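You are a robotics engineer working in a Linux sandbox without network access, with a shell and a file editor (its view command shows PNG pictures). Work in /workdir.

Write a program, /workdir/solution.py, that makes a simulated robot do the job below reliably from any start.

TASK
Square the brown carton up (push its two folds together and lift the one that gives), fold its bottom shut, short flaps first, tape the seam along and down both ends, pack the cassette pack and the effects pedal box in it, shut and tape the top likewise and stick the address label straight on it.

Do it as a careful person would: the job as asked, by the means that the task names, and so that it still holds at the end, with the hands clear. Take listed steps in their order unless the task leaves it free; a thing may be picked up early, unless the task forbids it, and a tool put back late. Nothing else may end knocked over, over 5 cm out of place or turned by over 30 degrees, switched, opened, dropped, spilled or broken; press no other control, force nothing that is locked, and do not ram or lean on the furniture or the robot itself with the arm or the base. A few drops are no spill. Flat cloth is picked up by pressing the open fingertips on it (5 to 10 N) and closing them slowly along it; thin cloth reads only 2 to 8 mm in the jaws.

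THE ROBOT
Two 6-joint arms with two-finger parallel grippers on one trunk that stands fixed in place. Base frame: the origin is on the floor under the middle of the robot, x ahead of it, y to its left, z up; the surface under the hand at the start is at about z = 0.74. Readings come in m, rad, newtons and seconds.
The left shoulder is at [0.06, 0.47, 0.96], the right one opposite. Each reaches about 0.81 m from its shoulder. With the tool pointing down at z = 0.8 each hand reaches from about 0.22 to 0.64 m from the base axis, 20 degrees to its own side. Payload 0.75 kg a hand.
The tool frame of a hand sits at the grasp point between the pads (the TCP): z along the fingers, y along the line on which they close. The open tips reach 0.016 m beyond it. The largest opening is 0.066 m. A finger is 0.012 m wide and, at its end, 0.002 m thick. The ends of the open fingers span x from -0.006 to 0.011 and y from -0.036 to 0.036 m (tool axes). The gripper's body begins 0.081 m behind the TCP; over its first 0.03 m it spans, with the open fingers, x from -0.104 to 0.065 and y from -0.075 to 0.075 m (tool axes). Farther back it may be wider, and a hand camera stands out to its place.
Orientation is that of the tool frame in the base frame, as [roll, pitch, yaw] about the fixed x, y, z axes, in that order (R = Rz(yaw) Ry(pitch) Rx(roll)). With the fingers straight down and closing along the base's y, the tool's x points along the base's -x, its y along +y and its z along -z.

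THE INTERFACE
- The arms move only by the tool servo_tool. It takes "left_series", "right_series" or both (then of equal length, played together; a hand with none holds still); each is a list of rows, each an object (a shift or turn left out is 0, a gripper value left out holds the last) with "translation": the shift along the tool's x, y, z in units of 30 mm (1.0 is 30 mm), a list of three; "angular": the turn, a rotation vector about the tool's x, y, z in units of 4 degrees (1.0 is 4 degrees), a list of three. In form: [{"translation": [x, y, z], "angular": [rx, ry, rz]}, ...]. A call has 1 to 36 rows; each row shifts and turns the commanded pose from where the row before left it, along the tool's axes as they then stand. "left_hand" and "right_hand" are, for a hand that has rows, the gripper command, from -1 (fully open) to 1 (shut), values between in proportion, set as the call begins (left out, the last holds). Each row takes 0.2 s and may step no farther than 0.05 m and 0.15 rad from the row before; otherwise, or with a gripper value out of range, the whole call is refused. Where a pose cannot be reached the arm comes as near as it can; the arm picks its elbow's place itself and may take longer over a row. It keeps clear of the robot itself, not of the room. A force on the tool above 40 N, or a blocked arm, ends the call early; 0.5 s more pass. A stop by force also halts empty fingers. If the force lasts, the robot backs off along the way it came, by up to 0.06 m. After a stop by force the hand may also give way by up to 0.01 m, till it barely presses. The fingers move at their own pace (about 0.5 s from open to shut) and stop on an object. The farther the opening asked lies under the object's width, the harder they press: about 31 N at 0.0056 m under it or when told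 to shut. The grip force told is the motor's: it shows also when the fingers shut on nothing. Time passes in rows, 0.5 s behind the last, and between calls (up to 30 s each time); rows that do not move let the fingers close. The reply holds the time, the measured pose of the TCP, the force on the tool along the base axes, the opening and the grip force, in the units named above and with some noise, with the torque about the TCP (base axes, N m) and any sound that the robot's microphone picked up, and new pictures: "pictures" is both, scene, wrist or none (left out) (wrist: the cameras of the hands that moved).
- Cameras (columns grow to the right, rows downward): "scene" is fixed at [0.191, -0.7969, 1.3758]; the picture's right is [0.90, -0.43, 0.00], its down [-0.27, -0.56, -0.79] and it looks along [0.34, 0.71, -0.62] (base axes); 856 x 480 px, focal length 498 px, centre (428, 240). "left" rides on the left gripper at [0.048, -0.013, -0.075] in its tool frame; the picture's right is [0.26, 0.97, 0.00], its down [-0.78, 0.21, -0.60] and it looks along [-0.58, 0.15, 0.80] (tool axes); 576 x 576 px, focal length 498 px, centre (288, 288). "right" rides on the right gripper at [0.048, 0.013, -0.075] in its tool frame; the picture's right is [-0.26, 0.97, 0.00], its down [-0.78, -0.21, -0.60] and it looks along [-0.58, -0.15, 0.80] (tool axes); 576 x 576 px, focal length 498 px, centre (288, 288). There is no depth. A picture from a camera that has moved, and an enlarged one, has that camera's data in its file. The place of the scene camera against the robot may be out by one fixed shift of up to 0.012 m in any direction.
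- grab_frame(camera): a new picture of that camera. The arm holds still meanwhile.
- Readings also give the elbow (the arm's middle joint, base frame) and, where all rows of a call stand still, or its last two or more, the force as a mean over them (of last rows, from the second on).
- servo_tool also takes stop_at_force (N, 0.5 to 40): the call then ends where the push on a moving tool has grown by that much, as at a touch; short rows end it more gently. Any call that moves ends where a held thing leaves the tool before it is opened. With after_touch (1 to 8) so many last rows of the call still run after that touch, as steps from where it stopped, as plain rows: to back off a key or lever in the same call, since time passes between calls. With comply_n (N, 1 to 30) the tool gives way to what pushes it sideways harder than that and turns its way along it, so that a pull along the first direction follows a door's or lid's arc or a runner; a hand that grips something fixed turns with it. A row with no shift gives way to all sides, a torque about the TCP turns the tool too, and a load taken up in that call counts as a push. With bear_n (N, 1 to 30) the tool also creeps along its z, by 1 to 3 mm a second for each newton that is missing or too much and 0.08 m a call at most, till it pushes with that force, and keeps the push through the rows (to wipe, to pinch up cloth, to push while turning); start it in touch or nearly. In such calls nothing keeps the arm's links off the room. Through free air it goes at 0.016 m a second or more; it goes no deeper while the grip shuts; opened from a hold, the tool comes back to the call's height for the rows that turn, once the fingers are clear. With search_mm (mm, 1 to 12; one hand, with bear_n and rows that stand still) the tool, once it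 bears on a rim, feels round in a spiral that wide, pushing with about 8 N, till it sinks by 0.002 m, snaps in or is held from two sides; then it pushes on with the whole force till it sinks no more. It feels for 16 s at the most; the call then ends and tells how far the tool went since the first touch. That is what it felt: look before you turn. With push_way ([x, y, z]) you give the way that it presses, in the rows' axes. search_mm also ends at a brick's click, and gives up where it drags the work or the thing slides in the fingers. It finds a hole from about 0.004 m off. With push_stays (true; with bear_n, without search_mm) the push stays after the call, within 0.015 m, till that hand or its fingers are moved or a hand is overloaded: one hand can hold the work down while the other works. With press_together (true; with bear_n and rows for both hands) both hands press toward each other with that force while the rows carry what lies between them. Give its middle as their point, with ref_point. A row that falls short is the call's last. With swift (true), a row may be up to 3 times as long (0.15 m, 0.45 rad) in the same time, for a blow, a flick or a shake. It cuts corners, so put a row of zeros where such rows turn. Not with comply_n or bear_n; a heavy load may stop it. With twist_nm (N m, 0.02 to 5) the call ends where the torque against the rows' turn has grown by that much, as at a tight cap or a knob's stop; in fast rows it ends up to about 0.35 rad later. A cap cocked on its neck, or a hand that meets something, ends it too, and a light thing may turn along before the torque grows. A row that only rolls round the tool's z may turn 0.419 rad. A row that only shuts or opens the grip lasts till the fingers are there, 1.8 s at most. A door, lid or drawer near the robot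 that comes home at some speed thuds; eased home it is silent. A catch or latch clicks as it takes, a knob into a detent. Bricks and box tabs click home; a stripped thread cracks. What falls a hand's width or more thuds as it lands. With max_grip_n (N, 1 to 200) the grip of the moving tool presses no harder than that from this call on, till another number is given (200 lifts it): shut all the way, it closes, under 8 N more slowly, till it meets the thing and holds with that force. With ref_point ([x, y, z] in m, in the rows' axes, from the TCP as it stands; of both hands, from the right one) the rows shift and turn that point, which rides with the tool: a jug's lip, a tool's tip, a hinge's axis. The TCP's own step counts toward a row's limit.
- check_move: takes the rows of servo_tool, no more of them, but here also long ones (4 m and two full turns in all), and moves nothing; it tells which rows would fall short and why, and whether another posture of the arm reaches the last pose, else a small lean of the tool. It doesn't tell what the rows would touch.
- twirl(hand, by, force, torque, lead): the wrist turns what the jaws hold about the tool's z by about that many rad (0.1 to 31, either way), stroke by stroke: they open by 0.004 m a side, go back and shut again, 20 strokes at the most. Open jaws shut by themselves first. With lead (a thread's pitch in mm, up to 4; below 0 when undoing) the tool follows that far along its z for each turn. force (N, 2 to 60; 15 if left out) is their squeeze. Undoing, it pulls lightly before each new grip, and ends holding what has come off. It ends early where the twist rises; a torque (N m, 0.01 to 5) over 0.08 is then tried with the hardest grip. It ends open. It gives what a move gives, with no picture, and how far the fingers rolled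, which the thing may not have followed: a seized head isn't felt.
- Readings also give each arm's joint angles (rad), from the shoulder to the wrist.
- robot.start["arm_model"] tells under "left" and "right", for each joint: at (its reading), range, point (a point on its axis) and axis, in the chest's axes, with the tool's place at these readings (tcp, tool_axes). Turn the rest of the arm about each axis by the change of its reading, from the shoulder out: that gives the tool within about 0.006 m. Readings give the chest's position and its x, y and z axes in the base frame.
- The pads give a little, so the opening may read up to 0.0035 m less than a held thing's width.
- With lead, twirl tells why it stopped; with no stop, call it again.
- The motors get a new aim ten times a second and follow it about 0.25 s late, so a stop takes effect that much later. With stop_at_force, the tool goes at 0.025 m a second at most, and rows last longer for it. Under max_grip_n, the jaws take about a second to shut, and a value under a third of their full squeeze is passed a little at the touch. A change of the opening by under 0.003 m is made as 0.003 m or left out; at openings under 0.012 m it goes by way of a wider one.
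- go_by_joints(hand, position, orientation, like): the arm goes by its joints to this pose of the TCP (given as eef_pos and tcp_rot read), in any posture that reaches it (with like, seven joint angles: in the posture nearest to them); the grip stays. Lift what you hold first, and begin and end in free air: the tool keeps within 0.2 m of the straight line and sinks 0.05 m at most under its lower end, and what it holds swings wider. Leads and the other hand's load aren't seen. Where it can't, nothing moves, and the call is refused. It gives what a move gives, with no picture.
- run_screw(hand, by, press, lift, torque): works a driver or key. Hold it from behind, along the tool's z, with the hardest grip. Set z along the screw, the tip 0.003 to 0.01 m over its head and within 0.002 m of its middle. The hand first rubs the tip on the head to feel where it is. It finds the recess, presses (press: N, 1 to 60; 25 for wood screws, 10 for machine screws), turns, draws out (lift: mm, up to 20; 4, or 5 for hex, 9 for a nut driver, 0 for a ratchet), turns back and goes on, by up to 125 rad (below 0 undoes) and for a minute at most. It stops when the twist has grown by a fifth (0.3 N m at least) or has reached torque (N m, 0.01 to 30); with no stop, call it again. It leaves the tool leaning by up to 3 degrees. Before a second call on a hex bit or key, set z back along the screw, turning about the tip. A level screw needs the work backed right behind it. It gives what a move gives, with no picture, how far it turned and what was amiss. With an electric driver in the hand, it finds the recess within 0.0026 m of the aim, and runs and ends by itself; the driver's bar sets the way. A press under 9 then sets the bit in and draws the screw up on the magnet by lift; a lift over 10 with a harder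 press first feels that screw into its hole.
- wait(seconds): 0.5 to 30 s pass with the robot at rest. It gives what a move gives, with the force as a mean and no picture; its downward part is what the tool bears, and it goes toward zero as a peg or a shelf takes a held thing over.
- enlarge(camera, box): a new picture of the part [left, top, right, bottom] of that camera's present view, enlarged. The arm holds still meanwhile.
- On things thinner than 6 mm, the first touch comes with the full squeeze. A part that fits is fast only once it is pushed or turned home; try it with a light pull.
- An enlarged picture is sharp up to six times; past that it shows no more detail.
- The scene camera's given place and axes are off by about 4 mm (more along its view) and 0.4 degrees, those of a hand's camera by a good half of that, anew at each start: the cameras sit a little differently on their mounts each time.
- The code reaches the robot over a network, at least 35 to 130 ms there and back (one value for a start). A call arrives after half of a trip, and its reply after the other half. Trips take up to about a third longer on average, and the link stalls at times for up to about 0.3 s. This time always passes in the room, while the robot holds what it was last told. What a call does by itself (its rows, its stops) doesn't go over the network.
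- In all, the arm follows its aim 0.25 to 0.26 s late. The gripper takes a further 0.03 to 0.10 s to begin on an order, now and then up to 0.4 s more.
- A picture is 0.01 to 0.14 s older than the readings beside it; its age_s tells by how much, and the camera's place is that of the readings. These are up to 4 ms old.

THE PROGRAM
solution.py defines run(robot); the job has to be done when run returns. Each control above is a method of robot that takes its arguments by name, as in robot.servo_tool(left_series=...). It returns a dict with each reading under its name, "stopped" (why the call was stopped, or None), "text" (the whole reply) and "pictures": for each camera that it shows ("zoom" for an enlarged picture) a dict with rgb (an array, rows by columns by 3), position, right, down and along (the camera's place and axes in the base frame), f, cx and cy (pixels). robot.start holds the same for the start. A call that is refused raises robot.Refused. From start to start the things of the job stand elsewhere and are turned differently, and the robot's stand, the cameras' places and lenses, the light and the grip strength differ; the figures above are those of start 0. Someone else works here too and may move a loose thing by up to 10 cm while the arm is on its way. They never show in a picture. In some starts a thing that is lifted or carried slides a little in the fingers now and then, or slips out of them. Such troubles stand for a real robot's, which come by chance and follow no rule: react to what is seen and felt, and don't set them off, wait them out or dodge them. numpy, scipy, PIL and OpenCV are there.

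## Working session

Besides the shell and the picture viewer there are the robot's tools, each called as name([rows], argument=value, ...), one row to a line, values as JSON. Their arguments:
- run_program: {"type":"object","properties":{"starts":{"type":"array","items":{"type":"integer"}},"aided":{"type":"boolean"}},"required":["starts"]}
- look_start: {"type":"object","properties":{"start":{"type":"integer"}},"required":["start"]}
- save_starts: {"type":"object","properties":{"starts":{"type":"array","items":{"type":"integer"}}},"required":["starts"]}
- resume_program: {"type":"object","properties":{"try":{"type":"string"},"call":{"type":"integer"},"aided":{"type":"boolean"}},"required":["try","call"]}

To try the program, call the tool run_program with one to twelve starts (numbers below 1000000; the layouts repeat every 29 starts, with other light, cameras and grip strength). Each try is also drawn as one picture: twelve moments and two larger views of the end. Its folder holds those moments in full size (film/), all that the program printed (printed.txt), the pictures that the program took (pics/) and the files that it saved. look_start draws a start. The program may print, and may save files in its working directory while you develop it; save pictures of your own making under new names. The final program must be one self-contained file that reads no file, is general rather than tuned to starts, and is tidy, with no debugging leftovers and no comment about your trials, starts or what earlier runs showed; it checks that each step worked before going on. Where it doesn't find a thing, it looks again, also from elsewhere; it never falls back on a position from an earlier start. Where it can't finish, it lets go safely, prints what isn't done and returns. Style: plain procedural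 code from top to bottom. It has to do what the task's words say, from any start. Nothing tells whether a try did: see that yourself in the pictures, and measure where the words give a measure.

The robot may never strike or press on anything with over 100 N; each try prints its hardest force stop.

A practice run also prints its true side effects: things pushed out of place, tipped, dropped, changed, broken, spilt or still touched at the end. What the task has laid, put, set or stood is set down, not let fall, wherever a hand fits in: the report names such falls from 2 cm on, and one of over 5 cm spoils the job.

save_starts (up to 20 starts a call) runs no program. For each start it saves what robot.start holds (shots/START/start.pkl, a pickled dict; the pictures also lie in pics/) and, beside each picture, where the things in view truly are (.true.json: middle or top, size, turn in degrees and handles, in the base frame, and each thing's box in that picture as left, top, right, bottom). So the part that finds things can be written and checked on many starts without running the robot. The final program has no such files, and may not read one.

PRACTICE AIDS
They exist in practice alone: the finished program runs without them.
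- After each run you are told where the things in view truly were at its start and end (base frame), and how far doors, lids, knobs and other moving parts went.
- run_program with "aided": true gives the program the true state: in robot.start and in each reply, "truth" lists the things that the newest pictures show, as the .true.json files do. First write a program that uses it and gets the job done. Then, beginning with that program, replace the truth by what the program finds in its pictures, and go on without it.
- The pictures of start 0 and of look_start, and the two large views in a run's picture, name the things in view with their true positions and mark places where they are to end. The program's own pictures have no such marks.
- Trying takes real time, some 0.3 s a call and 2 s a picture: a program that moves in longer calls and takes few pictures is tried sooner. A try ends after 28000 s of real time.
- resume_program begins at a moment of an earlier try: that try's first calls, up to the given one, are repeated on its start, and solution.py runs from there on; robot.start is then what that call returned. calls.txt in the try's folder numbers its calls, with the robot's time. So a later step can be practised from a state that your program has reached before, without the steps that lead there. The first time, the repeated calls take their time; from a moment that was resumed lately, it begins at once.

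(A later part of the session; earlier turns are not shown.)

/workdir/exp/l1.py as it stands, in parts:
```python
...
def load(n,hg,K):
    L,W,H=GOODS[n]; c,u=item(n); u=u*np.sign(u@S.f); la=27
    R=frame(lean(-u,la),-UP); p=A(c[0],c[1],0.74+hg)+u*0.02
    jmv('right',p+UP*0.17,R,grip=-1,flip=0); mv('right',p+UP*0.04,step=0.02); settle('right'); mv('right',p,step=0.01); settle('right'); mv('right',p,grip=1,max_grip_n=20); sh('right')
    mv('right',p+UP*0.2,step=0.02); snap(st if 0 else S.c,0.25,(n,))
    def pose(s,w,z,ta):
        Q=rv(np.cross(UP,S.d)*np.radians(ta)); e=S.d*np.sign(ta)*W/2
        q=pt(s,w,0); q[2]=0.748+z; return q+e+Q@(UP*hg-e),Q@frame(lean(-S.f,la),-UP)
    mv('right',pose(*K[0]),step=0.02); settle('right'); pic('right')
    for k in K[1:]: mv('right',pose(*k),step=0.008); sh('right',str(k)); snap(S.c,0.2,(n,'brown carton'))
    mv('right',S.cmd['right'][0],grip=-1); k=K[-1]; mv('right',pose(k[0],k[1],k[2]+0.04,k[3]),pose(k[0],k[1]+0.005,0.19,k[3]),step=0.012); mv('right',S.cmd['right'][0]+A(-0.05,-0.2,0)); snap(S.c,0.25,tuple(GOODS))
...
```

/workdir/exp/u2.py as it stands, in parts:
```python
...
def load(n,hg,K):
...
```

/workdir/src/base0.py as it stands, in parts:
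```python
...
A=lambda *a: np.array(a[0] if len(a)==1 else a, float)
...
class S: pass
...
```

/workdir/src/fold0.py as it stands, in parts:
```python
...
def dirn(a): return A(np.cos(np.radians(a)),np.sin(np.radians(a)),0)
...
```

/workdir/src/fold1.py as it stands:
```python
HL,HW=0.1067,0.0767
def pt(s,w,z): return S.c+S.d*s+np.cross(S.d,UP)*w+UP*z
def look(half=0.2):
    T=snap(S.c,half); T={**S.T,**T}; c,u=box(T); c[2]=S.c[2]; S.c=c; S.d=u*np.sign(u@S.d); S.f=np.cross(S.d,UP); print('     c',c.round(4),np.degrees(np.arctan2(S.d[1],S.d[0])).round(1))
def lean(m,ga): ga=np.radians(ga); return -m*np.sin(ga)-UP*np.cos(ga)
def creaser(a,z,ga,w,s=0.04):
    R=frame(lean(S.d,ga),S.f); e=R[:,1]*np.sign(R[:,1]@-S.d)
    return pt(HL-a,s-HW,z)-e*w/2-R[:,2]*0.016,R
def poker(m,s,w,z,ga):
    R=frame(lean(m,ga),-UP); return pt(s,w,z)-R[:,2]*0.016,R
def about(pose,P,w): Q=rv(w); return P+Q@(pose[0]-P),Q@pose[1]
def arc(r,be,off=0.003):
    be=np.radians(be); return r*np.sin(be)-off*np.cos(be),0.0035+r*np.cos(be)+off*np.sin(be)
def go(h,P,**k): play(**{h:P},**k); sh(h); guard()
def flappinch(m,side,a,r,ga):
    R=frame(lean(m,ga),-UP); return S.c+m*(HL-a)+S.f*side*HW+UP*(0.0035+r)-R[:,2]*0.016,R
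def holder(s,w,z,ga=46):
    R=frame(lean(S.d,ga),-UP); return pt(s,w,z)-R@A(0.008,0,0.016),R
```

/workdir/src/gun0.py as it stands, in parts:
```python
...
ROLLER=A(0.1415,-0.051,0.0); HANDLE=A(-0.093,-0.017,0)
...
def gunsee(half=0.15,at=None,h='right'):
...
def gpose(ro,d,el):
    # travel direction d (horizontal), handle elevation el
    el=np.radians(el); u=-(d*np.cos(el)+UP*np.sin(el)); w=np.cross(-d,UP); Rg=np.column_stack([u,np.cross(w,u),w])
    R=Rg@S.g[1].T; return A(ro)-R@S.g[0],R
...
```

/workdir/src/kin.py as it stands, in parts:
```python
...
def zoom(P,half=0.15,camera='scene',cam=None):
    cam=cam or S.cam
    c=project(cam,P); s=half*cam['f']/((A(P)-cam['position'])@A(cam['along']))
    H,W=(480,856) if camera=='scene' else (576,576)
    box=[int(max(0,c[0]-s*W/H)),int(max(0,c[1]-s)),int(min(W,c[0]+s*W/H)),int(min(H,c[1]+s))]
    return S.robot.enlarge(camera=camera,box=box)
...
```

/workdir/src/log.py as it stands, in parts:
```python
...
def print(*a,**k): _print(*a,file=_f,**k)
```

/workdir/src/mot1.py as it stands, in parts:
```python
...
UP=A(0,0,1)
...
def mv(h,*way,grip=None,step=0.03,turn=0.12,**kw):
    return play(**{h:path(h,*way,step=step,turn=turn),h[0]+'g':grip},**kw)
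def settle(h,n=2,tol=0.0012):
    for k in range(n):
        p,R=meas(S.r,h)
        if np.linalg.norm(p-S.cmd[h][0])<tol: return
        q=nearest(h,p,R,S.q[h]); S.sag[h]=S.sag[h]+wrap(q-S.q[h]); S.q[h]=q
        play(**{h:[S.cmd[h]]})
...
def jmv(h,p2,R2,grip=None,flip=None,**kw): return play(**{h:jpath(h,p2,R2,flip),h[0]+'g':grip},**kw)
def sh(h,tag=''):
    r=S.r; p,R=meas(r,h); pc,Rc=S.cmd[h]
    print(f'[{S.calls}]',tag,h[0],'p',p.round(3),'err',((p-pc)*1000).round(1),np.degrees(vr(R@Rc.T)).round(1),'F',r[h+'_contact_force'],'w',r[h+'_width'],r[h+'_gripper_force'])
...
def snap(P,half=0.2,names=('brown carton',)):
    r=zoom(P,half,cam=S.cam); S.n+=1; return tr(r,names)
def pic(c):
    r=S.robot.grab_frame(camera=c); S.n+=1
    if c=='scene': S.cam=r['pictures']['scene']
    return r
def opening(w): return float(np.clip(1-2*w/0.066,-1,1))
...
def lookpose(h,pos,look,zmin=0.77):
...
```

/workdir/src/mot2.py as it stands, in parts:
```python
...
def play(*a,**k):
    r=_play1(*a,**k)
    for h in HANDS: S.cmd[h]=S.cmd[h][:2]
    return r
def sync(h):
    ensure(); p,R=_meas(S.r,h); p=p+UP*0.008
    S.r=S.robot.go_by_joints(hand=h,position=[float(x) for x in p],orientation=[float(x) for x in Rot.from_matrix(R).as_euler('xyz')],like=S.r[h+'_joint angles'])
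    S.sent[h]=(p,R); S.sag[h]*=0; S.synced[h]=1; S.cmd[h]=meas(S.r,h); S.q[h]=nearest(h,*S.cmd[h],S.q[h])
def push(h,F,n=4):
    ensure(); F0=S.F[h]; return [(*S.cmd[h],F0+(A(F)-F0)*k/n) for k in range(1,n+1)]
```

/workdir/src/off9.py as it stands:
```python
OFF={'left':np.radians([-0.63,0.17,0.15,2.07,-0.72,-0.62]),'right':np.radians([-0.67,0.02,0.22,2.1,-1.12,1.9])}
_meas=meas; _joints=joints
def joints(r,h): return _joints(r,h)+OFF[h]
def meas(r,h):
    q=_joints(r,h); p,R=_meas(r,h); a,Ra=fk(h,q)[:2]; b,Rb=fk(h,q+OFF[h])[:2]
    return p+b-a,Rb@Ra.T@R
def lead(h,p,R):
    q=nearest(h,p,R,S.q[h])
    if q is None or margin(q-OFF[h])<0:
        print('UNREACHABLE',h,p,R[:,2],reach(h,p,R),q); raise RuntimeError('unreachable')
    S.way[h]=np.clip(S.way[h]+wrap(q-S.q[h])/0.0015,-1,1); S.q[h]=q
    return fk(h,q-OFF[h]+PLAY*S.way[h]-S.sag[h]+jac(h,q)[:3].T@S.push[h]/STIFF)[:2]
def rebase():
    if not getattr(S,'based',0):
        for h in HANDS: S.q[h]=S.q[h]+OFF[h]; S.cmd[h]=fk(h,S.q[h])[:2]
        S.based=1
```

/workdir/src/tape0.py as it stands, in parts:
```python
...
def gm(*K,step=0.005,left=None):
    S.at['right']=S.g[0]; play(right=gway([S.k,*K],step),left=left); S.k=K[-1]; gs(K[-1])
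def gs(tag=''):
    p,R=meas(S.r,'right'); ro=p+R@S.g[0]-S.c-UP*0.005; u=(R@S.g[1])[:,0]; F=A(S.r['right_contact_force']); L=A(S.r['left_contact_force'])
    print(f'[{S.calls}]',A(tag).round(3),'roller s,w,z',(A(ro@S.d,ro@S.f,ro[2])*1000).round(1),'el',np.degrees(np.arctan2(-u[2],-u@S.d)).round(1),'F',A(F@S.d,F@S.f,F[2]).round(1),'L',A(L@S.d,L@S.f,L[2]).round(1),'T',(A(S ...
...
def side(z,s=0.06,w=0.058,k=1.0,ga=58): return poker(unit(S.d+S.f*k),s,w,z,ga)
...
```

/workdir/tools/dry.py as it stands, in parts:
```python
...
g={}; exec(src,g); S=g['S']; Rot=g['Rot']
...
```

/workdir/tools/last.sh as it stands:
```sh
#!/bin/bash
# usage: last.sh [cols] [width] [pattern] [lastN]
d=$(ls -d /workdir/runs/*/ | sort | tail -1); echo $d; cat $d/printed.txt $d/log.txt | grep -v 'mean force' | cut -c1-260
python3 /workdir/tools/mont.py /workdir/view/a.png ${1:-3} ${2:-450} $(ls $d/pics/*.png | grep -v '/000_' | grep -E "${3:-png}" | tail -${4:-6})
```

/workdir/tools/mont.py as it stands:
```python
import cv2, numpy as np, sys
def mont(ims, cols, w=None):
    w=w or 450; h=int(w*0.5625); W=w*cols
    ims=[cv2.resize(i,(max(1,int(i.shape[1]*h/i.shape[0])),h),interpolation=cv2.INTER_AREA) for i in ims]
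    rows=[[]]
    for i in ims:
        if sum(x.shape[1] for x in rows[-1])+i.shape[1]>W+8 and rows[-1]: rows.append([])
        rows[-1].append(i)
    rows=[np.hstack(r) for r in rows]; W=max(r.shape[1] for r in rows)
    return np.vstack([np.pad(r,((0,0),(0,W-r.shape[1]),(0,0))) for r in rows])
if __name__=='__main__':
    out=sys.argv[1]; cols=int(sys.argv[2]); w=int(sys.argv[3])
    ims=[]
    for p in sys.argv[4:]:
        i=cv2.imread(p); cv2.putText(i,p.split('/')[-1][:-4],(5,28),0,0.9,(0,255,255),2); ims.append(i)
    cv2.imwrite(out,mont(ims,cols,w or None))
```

```bash
cd /workdir; tools/last.sh 4 420 zoom 16 | grep -v '^ *c \[' | sed -E 's/(bb|fb|lb|rb|bw|lw|rw)=-?[0-9]+ //g; s/brown carton//; s/tilt 90//; s/\] \[[-0-9. ]*\] F/] F/' | cut -c1-130
```

```text
/workdir/runs/085_start9/
   T[290]:  [0.387, -0.185, 0.792] yaw 129.0  | bt=1 ft=-0 lt=1 rt=-0 
   T[294]:  [0.387, -0.185, 0.792] yaw 129.0  | bt=1 ft=-0 lt=1 rt=-0 
score 0.40660258312712894
[299]  l p [0.388 0.181 0.772] err [ 0.7  1.  -1.4] F [-0.5, 0.4, 2.8] w 0.0502 32.7
[303]  l p [0.37  0.055 0.772] err [0.3 1.2 0.7] F [1.4, -0.7, 7.7] w 0.0502 32.6
   T[307]: effects pedal box [0.369, 0.054, 0.764] yaw 39.0 tilt 0 | bt=1 ft=-0 lt=1 rt=-0 
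[311]  r p [0.384 0.066 0.784] err [-0.7 -0.2 -1.6] F [-1.9, -2.8, 6.8] w 0.0502 32.5
   T[313]: effects pedal box [0.367, 0.054, 0.951] yaw 40.0 tilt 1 | bt=1 ft=-0 lt=1 rt=-0 
[315] (-0.04, 0.035, 0.04, 8, 15) r p [ 0.493 -0.142  0.835] err [-0.3 -2.2 -2.5] F [2.0, 1.6, 0.6] w 0.0502 32.5
[316] (-0.04, 0.035, 0.012, 8) r p [ 0.492 -0.143  0.798] err [ -1.9  -3.2 -10.8] F [5.2, 5.1, -5.1] w 0.0502 32.5
[317] (-0.04, 0.035, 0.001, 8) r p [ 0.494 -0.142  0.796] err [ 0.4 -2.2 -2.2] F [0.3, 0.7, -0.2] w 0.0502 32.3
   T[321]: effects pedal box [0.483, -0.159, 0.771] yaw 40.0 tilt 0 | cassette pack [0.551, 0.159, 0.775] yaw 172.0 tilt 0 | bt=1 
score 0.41927889070952695
[327]  l p [0.553 0.159 0.799] err [ 2.1 -0.2  3.8] F [-1.4, 0.6, 6.3] w 0.0513 31.2
[331]  l p [0.368 0.054 0.8  ] err [-1.6 -0.1  7.5] F [-3.0, 5.9, 10.6] w 0.0512 31.6
   T[335]: cassette pack [0.368, 0.054, 0.775] yaw 38.0 tilt 0 | bt=1 ft=-0 lt=1 rt=-0 
[339]  r p [0.383 0.066 0.8  ] err [-0.6 -0.   0.1] F [-3.3, -6.7, 5.0] w 0.0508 32.3
   T[341]: cassette pack [0.366, 0.054, 0.964] yaw 38.0 tilt 1 | bt=1 ft=-0 lt=1 rt=-0 
[343] (0.028, 0.035, 0.03, -5, 15) r p [ 0.457 -0.097  0.838] err [-1.6 -0.9 -1.8] F [0.9, 1.1, 0.8] w 0.0508 31.6
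[344] (0.028, 0.035, 0.006, -5) r p [ 0.457 -0.098  0.808] err [-1.9 -2.1 -8.6] F [5.2, 3.4, -3.6] w 0.0508 32.7
[345] (-0.008, 0.035, 0.006, 0) r p [ 0.474 -0.119  0.807] err [-4.   1.  -7.4] F [3.2, 4.6, -2.4] w 0.0507 32.0
[346] (-0.008, 0.035, -0.002, 0) r p [ 0.476 -0.119  0.806] err [-1.7  0.4  0.2] F [-1.7, 1.1, 4.3] w 0.0507 32.1
   T[350]: effects pedal box [0.499, -0.181, 0.771] yaw 34.0 tilt 0 | cassette pack [0.461, -0.131, 0.779] yaw 39.0 tilt 0 | bt=1 
   T[351]:  [0.39, -0.187, 0.792] yaw 128.0  | bt=1 ft=-0 lt=1 rt=-0 
   T[358]:  [0.386, -0.189, 0.792] yaw 128.0  | bt=1 ft=-0 lt=1 rt=-0 
[359]  r p [ 0.42  -0.217  0.848] err [0.1 0.8 9.3] F [-9.1, -6.6, 13.2] w 0.0027 33.5
   T[360]:  [0.391, -0.186, 0.792] yaw 128.0  | bt=1 ft=-0 lt=1 rt=-0 
[365]  l p [ 0.356 -0.078  0.882] err [-2.3  1.4  2. ] F [-6.1, 10.0, 2.3] w 0.0658 0.0
   T[366]:  [0.392, -0.186, 0.792] yaw 128.0  | bt=1 ft=-0 lt=1 rt=44 
[367]  l p [ 0.363 -0.085  0.85 ] err [ 0.2 -0.7  7.8] F [-3.7, 7.3, 4.4] w 0.066 0.0
   T[368]:  [0.392, -0.186, 0.792] yaw 128.0  | bt=1 ft=-0 lt=1 rt=82 
[369]  l p [ 0.363 -0.086  0.817] err [-0.3 -0.3  5.2] F [1.5, -3.0, 5.5] w 0.066 0.0
   T[370]:  [0.392, -0.186, 0.792] yaw 128.0  | bt=1 ft=-0 lt=1 rt=118 
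[371]  l p [ 0.365 -0.087  0.816] err [-0.7  0.9  3.2] F [-5.1, 10.1, 2.0] w 0.0522 0.6
[372]  l p [ 0.361 -0.081  0.808] err [-0.8  2.6 -7. ] F [7.0, -12.8, -2.6] w 0.0406 2.2
[373]  l p [ 0.357 -0.075  0.808] err [-1.9  4.6 -9.1] F [3.2, -2.6, -3.6] w 0.0282 2.0
[374]  l p [ 0.355 -0.071  0.809] err [ 0.3  3.8 -9.9] F [10.0, -15.7, -4.2] w 0.0173 3.6
   T[375]:  [0.391, -0.181, 0.792] yaw 128.0  | bt=1 ft=-0 lt=1 rt=165 
   T[377]:  [0.391, -0.181, 0.792] yaw 128.0  | bt=1 ft=-0 lt=1 rt=165 
[379]  l p [ 0.333 -0.044  0.889] err [-2.7  1.1 -7.7] F [4.4, -6.3, 0.1] w 0.0549 0.1
   T[380]:  [0.391, -0.181, 0.792] yaw 128.0  | bt=1 ft=-0 lt=1 rt=100 
[-50.  31. 113.   3. -44.  -2.]
[387]  l p [ 0.454 -0.011  0.902] err [ 0.5  1.3 -0.9] F [-4.3, 8.7, 2.2] w 0.0024 32.7
   T[392]:  [0.387, -0.185, 0.792] yaw 128.0  | bt=-0 ft=-0 lt=1 rt=100 
[397]  r p [ 0.476 -0.192  0.843] err [-0.5  2.2  3.5] F [1.5, 0.9, 4.7] w 0.0 23.5
   T[398]:  [0.388, -0.185, 0.792] yaw 128.0  | bt=0 ft=-0 lt=104 rt=100 
[399]  l p [ 0.419 -0.039  0.886] err [-0.  -0.4  3.8] F [-1.4, 2.3, 4.3] w 0.0026 32.8
[400]  r p [ 0.51  -0.244  0.883] err [-0.4 -0.1 -6.4] F [8.1, 0.4, -1.4] w 0.0 23.0
[402]  l p [ 0.405 -0.05   0.859] err [0.  0.2 3. ] F [-1.6, 5.6, 4.9] w 0.0026 33.1
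   T[404]:  [0.388, -0.186, 0.792] yaw 129.0  | bt=75 ft=-0 lt=88 rt=100 
[405]  l p [ 0.415 -0.042  0.882] err [-1.9 -2.   1.2] F [1.9, -6.9, -0.3] w 0.0024 32.5
   T[408]:  [0.388, -0.185, 0.792] yaw 129.0  | bt=41 ft=-0 lt=84 rt=100 
[-73.  35. 105. -33. -44.  21.]
[414]  l p [ 0.331 -0.113  0.906] err [ 1.6 -0.2  3.6] F [-2.1, 5.2, 2.4] w 0.0024 33.0
[416]  l p [ 0.377 -0.077  0.86 ] err [ 3.2 -0.8  8.2] F [-3.6, 5.8, 4.7] w 0.0024 33.3
   T[418]:  [0.389, -0.189, 0.792] yaw 129.0  | bt=41 ft=75 lt=89 rt=100 
[419]  l p [ 0.367 -0.085  0.884] err [ 3.7 -0.8  7. ] F [4.7, -6.5, -0.6] w 0.0024 33.2
   T[422]:  [0.388, -0.187, 0.792] yaw 129.0  | bt=41 ft=42 lt=87 rt=100 
[427]  l p [ 0.406 -0.092  0.889] err [ 0.1 -4.8 12.9] F [0.7, -1.4, 7.6] w 0.066 0.2
   T[428]:  [0.388, -0.187, 0.792] yaw 129.0  | bt=61 ft=56 lt=88 rt=100 
[429]  l p [ 0.405 -0.097  0.862] err [-0.6 -9.8 23.7] F [0.8, -2.1, 12.3] w 0.05 0.1
   T[430]:  [0.388, -0.187, 0.792] yaw 129.0  | bt=90 ft=90 lt=90 rt=100 
[437]  r p [ 0.493 -0.512  0.763] err [ 0.   1.2 -2. ] F [-0.6, 0.1, 0.0] w 0.0218 33.2
   roller [ 0.678 -0.513  0.921] u [ 0.95  0.18 -0.23] w [0.22 0.1  0.97] in tool [117.  34. 145.] rot psi 53.0 yaw -0.2 roll -3.3
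   roller [ 0.557 -0.271  0.945] u [ 0.11 -0.13 -0.99] w [-0.82 -0.57 -0.02] in tool [117.  34. 147.] rot psi 53.5 yaw -0.2 roll -
[ 22.  11.  68.   1.  62. -18.]
```

View /workdir/view/a.png

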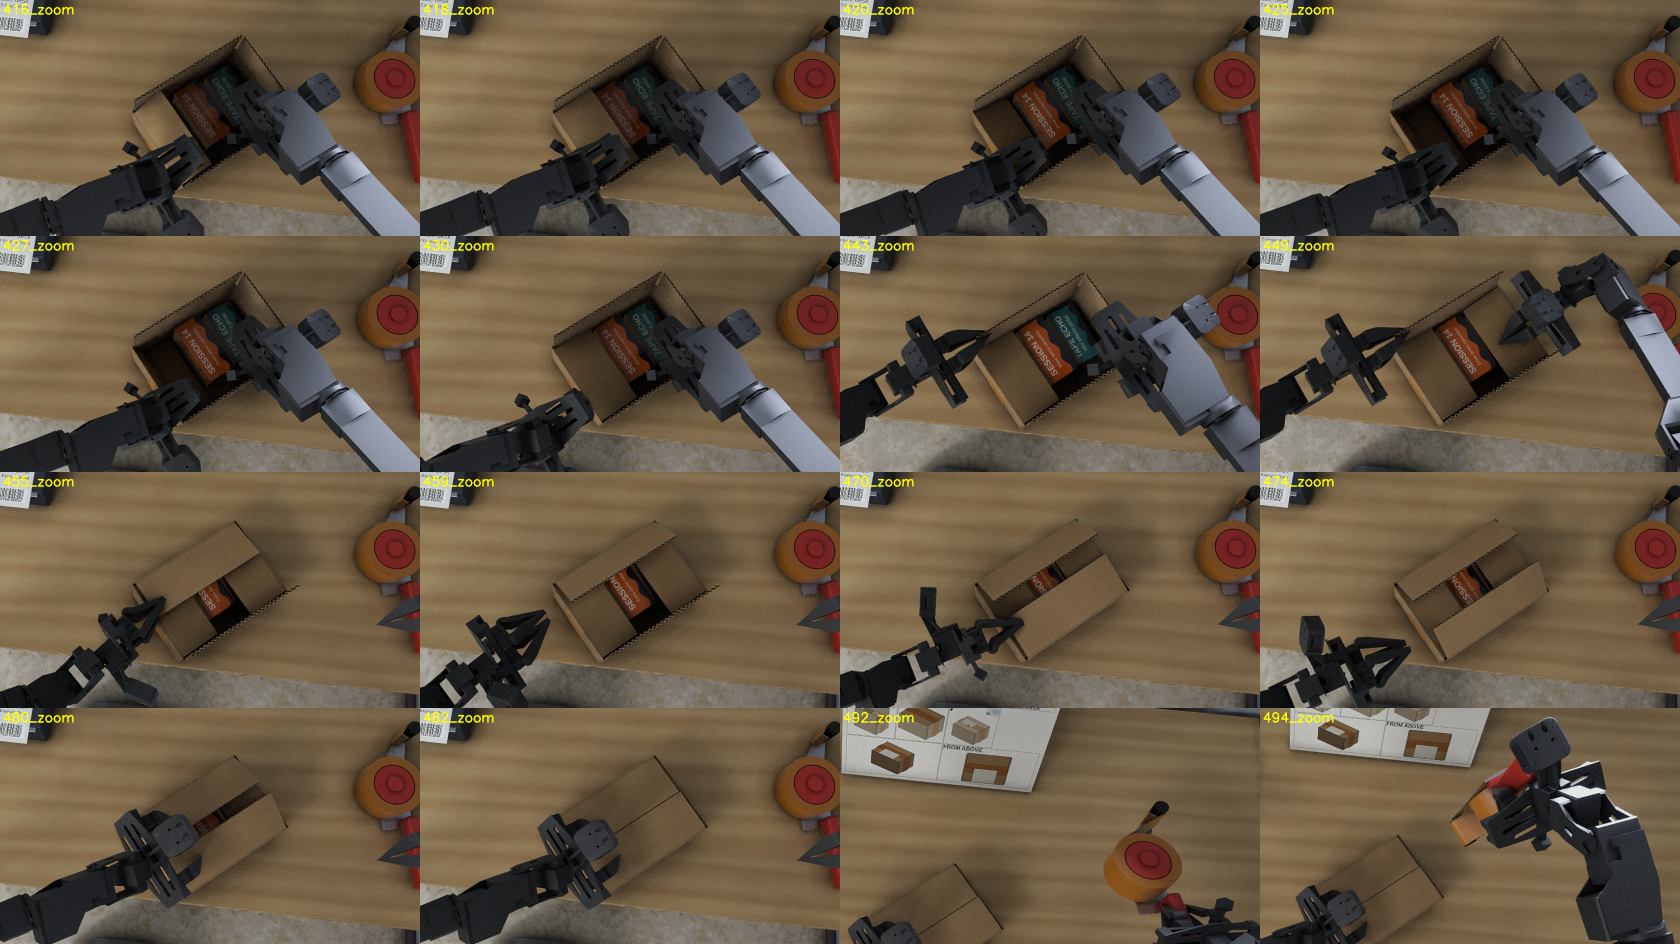

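```bash
cd /workdir; tail -1 runs/085_start9/calls.txt; cat > exp/u3.py <<'E'
def run(robot):
    E=0.1085; r=0.0115; sync('right'); S.load['right']=(2.5,S.g[0]*0.45); S.k=(-0.17,0.11,80,0,0)
    gm((-0.17,0.025,80,0,0),(-0.15,-0.02,110,0,0),(-0.135,-0.05,125,0,0),step=0.01); settle('right'); gunsee(0.2); gs(S.k)
    gm((-E-r,-0.055,125,0,0),left=push('left',-UP*12))
    gm((-E-r,-0.055,125,5.5,0))
    gm((-E-r,-0.03,125,5.5,1))
    gm((-E-r,-0.01,125,5.5,1)); look()
    gm((-E-r,-0.01,125,0,0),(-E-r-0.003,0.01,115,0,0),(-E-0.005,0.022,95,0,0),(-0.098,0.02,80,0,0)); 
    gm((-0.098,r,80,0,0),(-0.098,r,80,0,-7))
    gm((-0.05,r,74,1,-7)); gm((0.01,r,70,1,-7)); look()
    play(left=push('left',0*UP)); mv('left',holder(0.06,0,0.01),holder(0.075,0,0.025),holder(0.12,0.0,0.035),step=0.006); sync('left')
    jmv('left',*side(0.04,0.08,0.08),grip=1); mv('left',side(0.015,0.05,0.042)); settle('left')
    mv('left',side(0.006,0.05,0.042),step=0.005); play(left=push('left',-UP*22)); sh('left')
    gm((0.06,r,56,1,-9)); gm((0.098,r,45,1,-9))
    gm((0.098,r,45,0,0),(0.105,0.024,42,0,0),(E+0.024,0.02,38,0,0)); gm((E+r+0.012,-0.012,32,0,0)); look()
    gm((E+r,-0.012,32,0,0),(E+r,-0.012,32,-5.5,0))
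    gm((E+r,-0.035,28,-5.5,-1)); gm((E+r,-0.055,25,-5.5,-1)); look()
    for el in (35,45,55): gm((E+r,-0.055,el,-4,0))
    gm((E+r,-0.055,55,0,0),(E+r+0.015,-0.06,55,0,0)); gm((E+r+0.025,-0.07,55,0,0)); look()
    play(left=push('left',0*UP)); mv('left',side(0.03,0.06,0.05),side(0.08,0.12,0.1),step=0.01); sync('left')
    mv('left',S.cmd['left'][0]+A(-0.02,0.1,0.05))
    gm((0.16,-0.06,55,0,0),(0.16,0.1,55,0,0),step=0.02); gunsee(0.2)
    u=dirn(10); v=np.cross(UP,u); gc=A(0.529,-0.486,0.769); Rg=np.column_stack([u,v,UP])
    R=Rg@S.g[1].T; p=gc+Rg@ROLLER-R@S.g[0]
    mv('right',gpose(pt(-0.05,0,0.15),S.d,70))
    jmv('right',p+UP*0.2,R,flip=0); S.ang=None; mv('right',p+UP*0.03,step=0.015); settle('right'); mv('right',p+UP*0.001,step=0.005); sh('right')
    S.load['right']=(0,np.zeros(3))
    mv('right',S.cmd['right'][0],grip=opening(0.05)); mv('right',S.cmd['right'][0]+UP*0.15,step=0.015); S.armed=0; snap(gc,0.2,('red tape gun',))
    P=S.c+S.d*0.11-UP*0.03; L=lookpose('left',P+S.d*0.16+UP*0.1,P,0.83); jmv('left',L[0]+UP*0.05,L[1],grip=-1); pic('left')
    P=A(0.59,0.24,0.815); L=lookpose('left',P+A(-0.16,0.0,0.06),P,0.80); jmv('left',L[0]+UP*0.05,L[1],grip=-1); mv('left',L[0]); pic('left'); zoom(P,0.08)
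    L=lookpose('left',P+A(-0.03,0.16,0.04),P,0.80); mv('left',S.cmd['left'][0]+UP*0.1); jmv('left',L[0]+UP*0.1,L[1],grip=-1); mv('left',L[0]); r=pic('left'); print([t for t in r['truth'] if 'label' in t['name']])
E
./mk.sh -r 085_start9 443 src/off9.py src/mot2.py src/fold0.py src/fold1.py src/gun0.py src/tape0.py exp/u3.py | grep -v tip/w | cut -c1-200
```

```text
443 856.5 s grab_frame
  near gm((-E-r,-0.055,125,0,0),left=push('left',-UP*12)) | Lf+/A:2 Lf-/A:2
  near gm((-0.05,r,74,1,-7)); gm((0.01,r,70,1,-7)); look( | Ldummy/Rroll3:13
  near play(left=push('left',0*UP)); mv('left',holder(0.0 | Lf+/A:2 Lf-/A:2 Ldummy/Rroll3:13
  near play(left=push('left',0*UP)); mv('left',holder(0.0 | Ldummy/Rplate:12 Ldummy/Rroll3:13
  near jmv('left',*side(0.04,0.08,0.08),grip=1); mv('left | Lf-/Rroll3:9 Lf-/Rplate:12 Lf+/Rplate:14
  near gm((0.06,r,56,1,-9)); gm((0.098,r,45,1,-9)) | Lbody/Rplate:12 Lbody/Rroll3:13
  near gm((0.098,r,45,0,0),(0.105,0.024,42,0,0),(E+0.024, | Lbody/Rplate:7 Lbody/Rroll3:13 Lbody/Rroll:13
  near gm((0.098,r,45,0,0),(0.105,0.024,42,0,0),(E+0.024, | Lbody/Rplate:7 Lbody/Rroll2:12 Lbody/Rroll:12
  near gm((E+r,-0.012,32,0,0),(E+r,-0.012,32,-5.5,0)) | Lbody/Rplate:7 Lbody/Rroll:12 Lbody/Rroll2:12
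  near gm((E+r,-0.035,28,-5.5,-1)); gm((E+r,-0.055,25,-5. | Lbody/Rplate:7 Lbody/Rroll:12 Lbody/Rroll2:12 Lbody/Rroll3:14
  near gm((E+r,-0.035,28,-5.5,-1)); gm((E+r,-0.055,25,-5. | Lbody/Rroll:12 Lbody/Rroll3:12 Lbody/Rroll2:12 Lbody/Rplate:12
  near for el in (35,45,55): gm((E+r,-0.055,el,-4,0)) | Rplate/wA:2 Rplate/A:4 Lbody/Rroll:12 Lbody/Rroll3:12 Lbody/Rroll2:13
  near for el in (35,45,55): gm((E+r,-0.055,el,-4,0)) | Rplate/wA:-1 Rplate/A:-1 Lbody/Rplate:7 Lbody/Rroll:12 Lbody/Rroll2:12
  near for el in (35,45,55): gm((E+r,-0.055,el,-4,0)) | Rplate/wA:-2 Rplate/A:-1 Lbody/Rplate:7 Lbody/Rroll:12 Lbody/Rroll2:12
  near gm((E+r,-0.055,55,0,0),(E+r+0.015,-0.06,55,0,0));  | Rplate/A:-2 Rplate/wA:-2 Lbody/Rplate:7 Lbody/Rroll:12 Lbody/Rroll2:12
  near gm((E+r,-0.055,55,0,0),(E+r+0.015,-0.06,55,0,0));  | Rplate/A:-2 Rplate/wA:-1 Lbody/Rplate:7 Lbody/Rroll:12 Lbody/Rroll2:12
  near play(left=push('left',0*UP)); mv('left',side(0.03, | Lbody/Rplate:9 Lbody/Rroll:12 Lbody/Rroll2:12 Lbody/Rroll3:12
  near play(left=push('left',0*UP)); mv('left',side(0.03, | Lbody/Rplate:13 Lbody/Rroll:15 Lbody/Rroll2:15 Lbody/Rroll3:15
dry ok
```

resume_program(try="085_start9", call=443, aided=true)

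```text
start 9: the program ran to its end; ended at 948 s after 54 calls; force stops 1, the hardest at 40 N; side effects: none; picture: runs/086_start9/film.png
truly, at the start (base frame, m): brown carton middle [0.49, -0.055, 0.742], turned -90.0 degrees; cassette pack middle [0.548, 0.108, 0.775], turned 164.0 degrees; brown carton inside top [0.445, -0.055, 0.818], turned -90.0 degrees; effects pedal box middle [0.387, 0.18, 0.764], turned -94.0 degrees; address label middle [0.62, 0.24, 0.815], turned -90.0 degrees; brown carton back bottom flap middle [0.401, -0.205, 0.751], turned to 0.0 degrees (shut 90.0, open 0.0); brown carton front bottom flap middle [0.401, -0.055, 0.742], turned to 0.0 degrees (shut 90.0, open 0.0); brown carton back wall middle [0.49, -0.205, 0.751], turned to 178.0 degrees (shut 90.0, open 0.0); brown carton left bottom flap middle [0.405, -0.025, 0.748], turned to 0.0 degrees (shut 90.0, open 0.0); brown carton left wall middle [0.49, -0.025, 0.748], turned to 2.0 degrees (shut 90.0, open 0.0); brown carton back top flap middle [0.579, -0.205, 0.751], turned to 0.0 degrees (shut 90.0, open 0.0); brown carton front top flap middle [0.579, -0.055, 0.742], turned to 0.0 degrees (shut 90.0, open 0.0); brown carton left top flap middle [0.575, -0.025, 0.748], turned to 0.0 degrees (shut 90.0, open 0.0); label feeder middle [0.646, 0.24, 0.777], turned -90.0 degrees; red tape gun middle [0.529, -0.486, 0.769], turned 10.0 degrees
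truly, at the end (base frame, m): brown carton middle [0.386, -0.188, 0.792], turned 128.0 degrees; address label middle [0.62, 0.24, 0.815], turned -90.0 degrees; red tape gun middle [0.53, -0.487, 0.769], turned 13.0 degrees; brown carton back top flap middle [0.476, -0.115, 0.843], turned to 90.3 degrees (shut 90.0, open 0.0); brown carton right top flap middle [0.403, -0.085, 0.832], turned to 100.5 degrees (shut 90.0, open 0.0); brown carton back wall middle [0.506, -0.092, 0.792], turned to 90.8 degrees (shut 90.0, open 0.0); brown carton right wall middle [0.38, -0.056, 0.792], turned to 89.2 degrees (shut 90.0, open 0.0); brown carton front top flap middle [0.416, -0.165, 0.843], turned to 90.3 degrees (shut 90.0, open 0.0); brown carton left top flap middle [0.488, -0.194, 0.839], turned to 90.0 degrees (shut 90.0, open 0.0); brown carton left wall middle [0.512, -0.224, 0.792], turned to 89.2 degrees (shut 90.0, open 0.0); label feeder middle [0.646, 0.24, 0.777], turned -90.0 degrees; carton leaflet middle [0.884, -0.13, 0.873], turned -90.0 degrees
truly, parts that move: brown carton back bottom flap turns from 90 (shut) to 0 (open) degrees: 0 at the start, 0 to 90.2 on the way, 90 at the end; brown carton front bottom flap turns from 90 (shut) to 0 (open) degrees: 0 at the start, 0 to 90.2 on the way, 90 at the end; brown carton back wall turns from 90 (shut) to 0 (open) degrees: 178 at the start, 90.8 to 178 on the way, 90.8 at the end; brown carton left bottom flap turns from 90 (shut) to 0 (open) degrees: 0 at the start, 0 to 89.9 on the way, 89.7 at the end; brown carton left wall turns from 90 (shut) to 0 (open) degrees: 2 at the start, 2 to 89.2 on the way, 89.2 at the end; brown carton back top flap turns from 90 (shut) to 0 (open) degrees: 0 at the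 start, -0.4 to 90.4 on the way, 90.3 at the end; brown carton front top flap turns from 90 (shut) to 0 (open) degrees: 0 at the start, -0.1 to 90.4 on the way, 90.3 at the end; brown carton left top flap turns from 90 (shut) to 0 (open) degrees: 0 at the start, 0 to 105.3 on the way, 90 at the end
```

```bash
cd /workdir; tools/last.sh 3 600 png 9 | grep -v '^ *c \[' | sed -E 's/(bb|fb|lb|rb|bw|lw|rw)=-?[0-9]+ //g; s/brown carton//; s/tilt 90//; s/\] \[[-0-9. ]*\] F/] F/; s/  */ /g' | cut -c1-170; tail -1 runs/086_start9/log.txt
```

```text
/workdir/runs/086_start9/
[445] [ -0.135 -0.05 125. 0. 0. ] roller s,w,z [-135.5 0.2 -50.6] el 125.0 F [ 5.9 -7.2 -4.4] L [ 0.3 -0.2 13.4] T -0.22 0.0218
 roller [ 0.524 -0.247 0.795] u [-0.39 0.43 -0.81] w [-0.77 -0.63 0.04] in tool [124. 36. 142.] rot psi 51.7 yaw 0.2 roll -0.0
[446] [ -0.135 -0.05 125. 0. 0. ] roller s,w,z [-133.7 -8.7 -49.3] el 125.4 F [ 5.9 -7.2 -4.4] L [ 0.3 -0.2 13.4] T -0.22 0.0218
[447] [ -0.12 -0.055 125. 0. 0. ] roller s,w,z [-120.3 -2.9 -65.9] el 125.5 F [-7.5 8.1 -6.1] L [-5.3 -2. 24.9] T -0.26 0.0218
 text: ['heard: rip']
[448] [ -0.12 -0.055 125. 5.5 0. ] roller s,w,z [-115.3 -3.6 -61.6] el 126.5 F [-10.3 8.1 -5.3] L [-5.1 -1.3 25.9] T -0.97 0.0219
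 text: ['heard: rip, snap, rip']
[449] [ -0.12 -0.03 125. 5.5 1. ] roller s,w,z [-113.5 -2.1 -34.9] el 127.1 F [-4.1 0.5 -7.9] L [-3.7 -0.4 26.6] T -0.92 0.0221
 text: ['heard: rip']
[450] [ -0.12 -0.01 125. 5.5 1. ] roller s,w,z [-113.3 -2. -14.4] el 127.2 F [-5.3 0.1 -8. ] L [-3.8 -1.3 25.6] T -0.86 0.0221
 T[451]: [0.386, -0.188, 0.792] yaw 128.0 | bt=90 ft=90 lt=90 rt=100 
[452] [-0.098 0.02 80. 0. 0. ] roller s,w,z [-95.5 -0.7 11.5] el 80.6 F [-1. 8. -2.4] L [-3.3 0.1 24.7] T 0.14 0.0219
 text: ['heard: rip']
[453] [-0.098 0.012 80. 0. -7. ] roller s,w,z [-99.4 4.6 10.6] el 79.6 F [-1.2 5.4 11.1] L [-1.4 -0.1 25.5] T -0.13 0.0219
 text: ['heard: rip, rip']
[454] [-0.05 0.012 74. 1. -7. ] roller s,w,z [-48.3 -2.3 10.7] el 74.5 F [-1.8 -4.4 4.4] L [-1. -0.7 25.3] T -0.23 0.0219
 text: ['heard: rip, rip']
[455] [ 0.01 0.012 70. 1. -7. ] roller s,w,z [12.5 -1.2 10.3] el 70.6 F [-2.6 -5.6 2.8] L [-1.6 0.1 25.6] T -0.21 0.0219
 T[456]: [0.386, -0.188, 0.792] yaw 128.0 | bt=90 ft=90 lt=90 rt=100 
[465] l p [ 0.452 -0.062 0.86 ] err [ 2.2 -1. 5.5] F [5.0, -4.4, 28.2] w 0.0 23.9
 text: ['heard: rip, rip']
[466] [ 0.06 0.012 56. 1. -9. ] roller s,w,z [62.8 -2.3 6.5] el 56.9 F [-5.1 -4.2 3.7] L [-3.7 0.2 28.1] T -0.67 0.0219
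 text: ['heard: rip']
[467] [ 0.098 0.012 45. 1. -9. ] roller s,w,z [102.3 -3.7 2.4] el 46.5 F [-6.1 -4.4 3.7] L [-3.6 0.4 27.5] T -0.78 0.0221
[468] [ 0.132 0.02 38. 0. 0. ] roller s,w,z [132.9 -2.8 16.9] el 38.2 F [-9.4 -7.8 -5.3] L [-2.4 -0.3 28.3] T 0.36 0.0218
[469] [ 0.132 -0.012 32. 0. 0. ] roller s,w,z [131.8 -0.2 -14.9] el 32.2 F [-10.4 -7.9 -4.4] L [-2. 0.2 27.6] T 0.42 0.0218
 T[470]: [0.386, -0.188, 0.792] yaw 128.0 | bt=90 ft=90 lt=90 rt=100 
 text: ['heard: rip']
[471] [ 0.12 -0.012 32. -5.5 0. ] roller s,w,z [117.3 -3.1 -21.5] el 30.3 F [14.4 8. -5.6] L [-1.4 -0.5 27.7] T 0.95 0.0219
[472] [ 0.12 -0.035 28. -5.5 -1. ] roller s,w,z [117.2 -2.8 -36.1] el 27.3 F [-6.4 -7.5 -3. ] L [-1.7 -1.2 27.7] T 0.75 0.0219
[473] [ 0.12 -0.055 25. -5.5 -1. ] roller s,w,z [117.5 -3.5 -56.6] el 24.5 F [-7.7 -8. -2.2] L [-2.2 -0.2 28. ] T 0.69 0.0221
 T[474]: [0.386, -0.188, 0.792] yaw 128.0 | bt=90 ft=90 lt=90 rt=100 
 text: ['heard: snap, rip']
[475] [ 0.12 -0.055 35. -4. 0. ] roller s,w,z [116. -2.8 -63.1] el 33.3 F [12. 7.7 -6.4] L [-1.1 -0.2 27.3] T 0.69 0.0221
[476] [ 0.12 -0.055 45. -4. 0. ] roller s,w,z [114.8 -2.2 -62.5] el 43.1 F [10.5 8. -5.5] L [-0.9 -0.2 27.7] T 0.61 0.0221
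 text: ['heard: snap']
[477] [ 0.12 -0.055 55. -4. 0. ] roller s,w,z [119.6 -0.6 -57.7] el 53.2 F [10.6 6. -3. ] L [-0.2 -0.9 27.7] T 0.54 0.0221
[478] [ 0.135 -0.06 55. 0. 0. ] roller s,w,z [135.7 -0.5 -61.3] el 55.2 F [-5.8 -5.7 -5.1] L [-1.3 0. 28.1] T 0.28 0.0221
[479] [ 0.145 -0.07 55. 0. 0. ] roller s,w,z [145.2 -1.4 -72. ] el 55.2 F [-6.4 -6. -4.5] L [-0.9 -0. 28.1] T 0.27 0.0221
 T[480]: [0.386, -0.188, 0.792] yaw 128.0 | bt=90 ft=90 lt=90 rt=100 
[485] [ 0.16 0.1 55. 0. 0. ] roller s,w,z [161.5 -0.3 97.9] el 54.9 F [-6.8 -7.4 -8.1] L [-5.6 2.3 -2.2] T 0.34 0.0221
 roller [ 0.343 -0.007 0.94 ] u [ 0.33 -0.42 -0.85] w [-0.78 -0.62 0. ] in tool [122. 43. 141.] rot psi 52.0 yaw 3.2 roll -0.2
 text: ['heard: rip']
STOPPED stopped in row 5 (right hand): the force on the tool passed its limit at 40 N (the reading
 text: ['heard: snap']
[493] r p [ 0.488 -0.514 0.762] err [ 1.6 -1.2 1.6] F [-5.5, 0.5, 4.7] w 0.0218 32.9
 T[496]: red tape gun [0.53, -0.487, 0.769] yaw 13.0 tilt 0 | bt=90 ft=90 lt=90 rt=100 
 text: ["left hand out of reach, approached as far as the arm can: row 11 (row 11: the arm can't take that pose from this posture; short by 0.003 m and 0.017 rad)"]
Traceback (most recent call last):
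 File "solution.py", line 423, in run
 try: _run(p)
 ~~~~^^^
 File "solution.py", line 400, in run
 P=S.c+S.d*0.11-UP*0.03; L=lookpose('left',P+S.d*0.16+UP*0.1,P,0.83); jmv('left',L[0]+UP*0.05,L[1],grip=-1); pic('left')
 ~~~^^^^^^^^^^^^^^^^^^^^^^^^^^^^^^^^^^
 File "solution.py", line 162, in jmv
 def jmv(h,p2,R2,grip=None,flip=None,**kw): return play(**{h:jpath(h,p2,R2,flip),h[0]+'g':grip},**kw)
 ~~~~^^^^^^^^^^^^^^^^^^^^^^^^^^^^^^^^^^^^^^^^^^^^^^
 File "solution.py", line 247, in play
 r=_play1(*a,**k)
 File "solution.py", line 132, in play
 if 'out of reach' in S.r['text']: raise RuntimeError('desync')
 ^^^^^^^^^^^^^^^^^^^^^^^^^^^^
RuntimeError: desync
```

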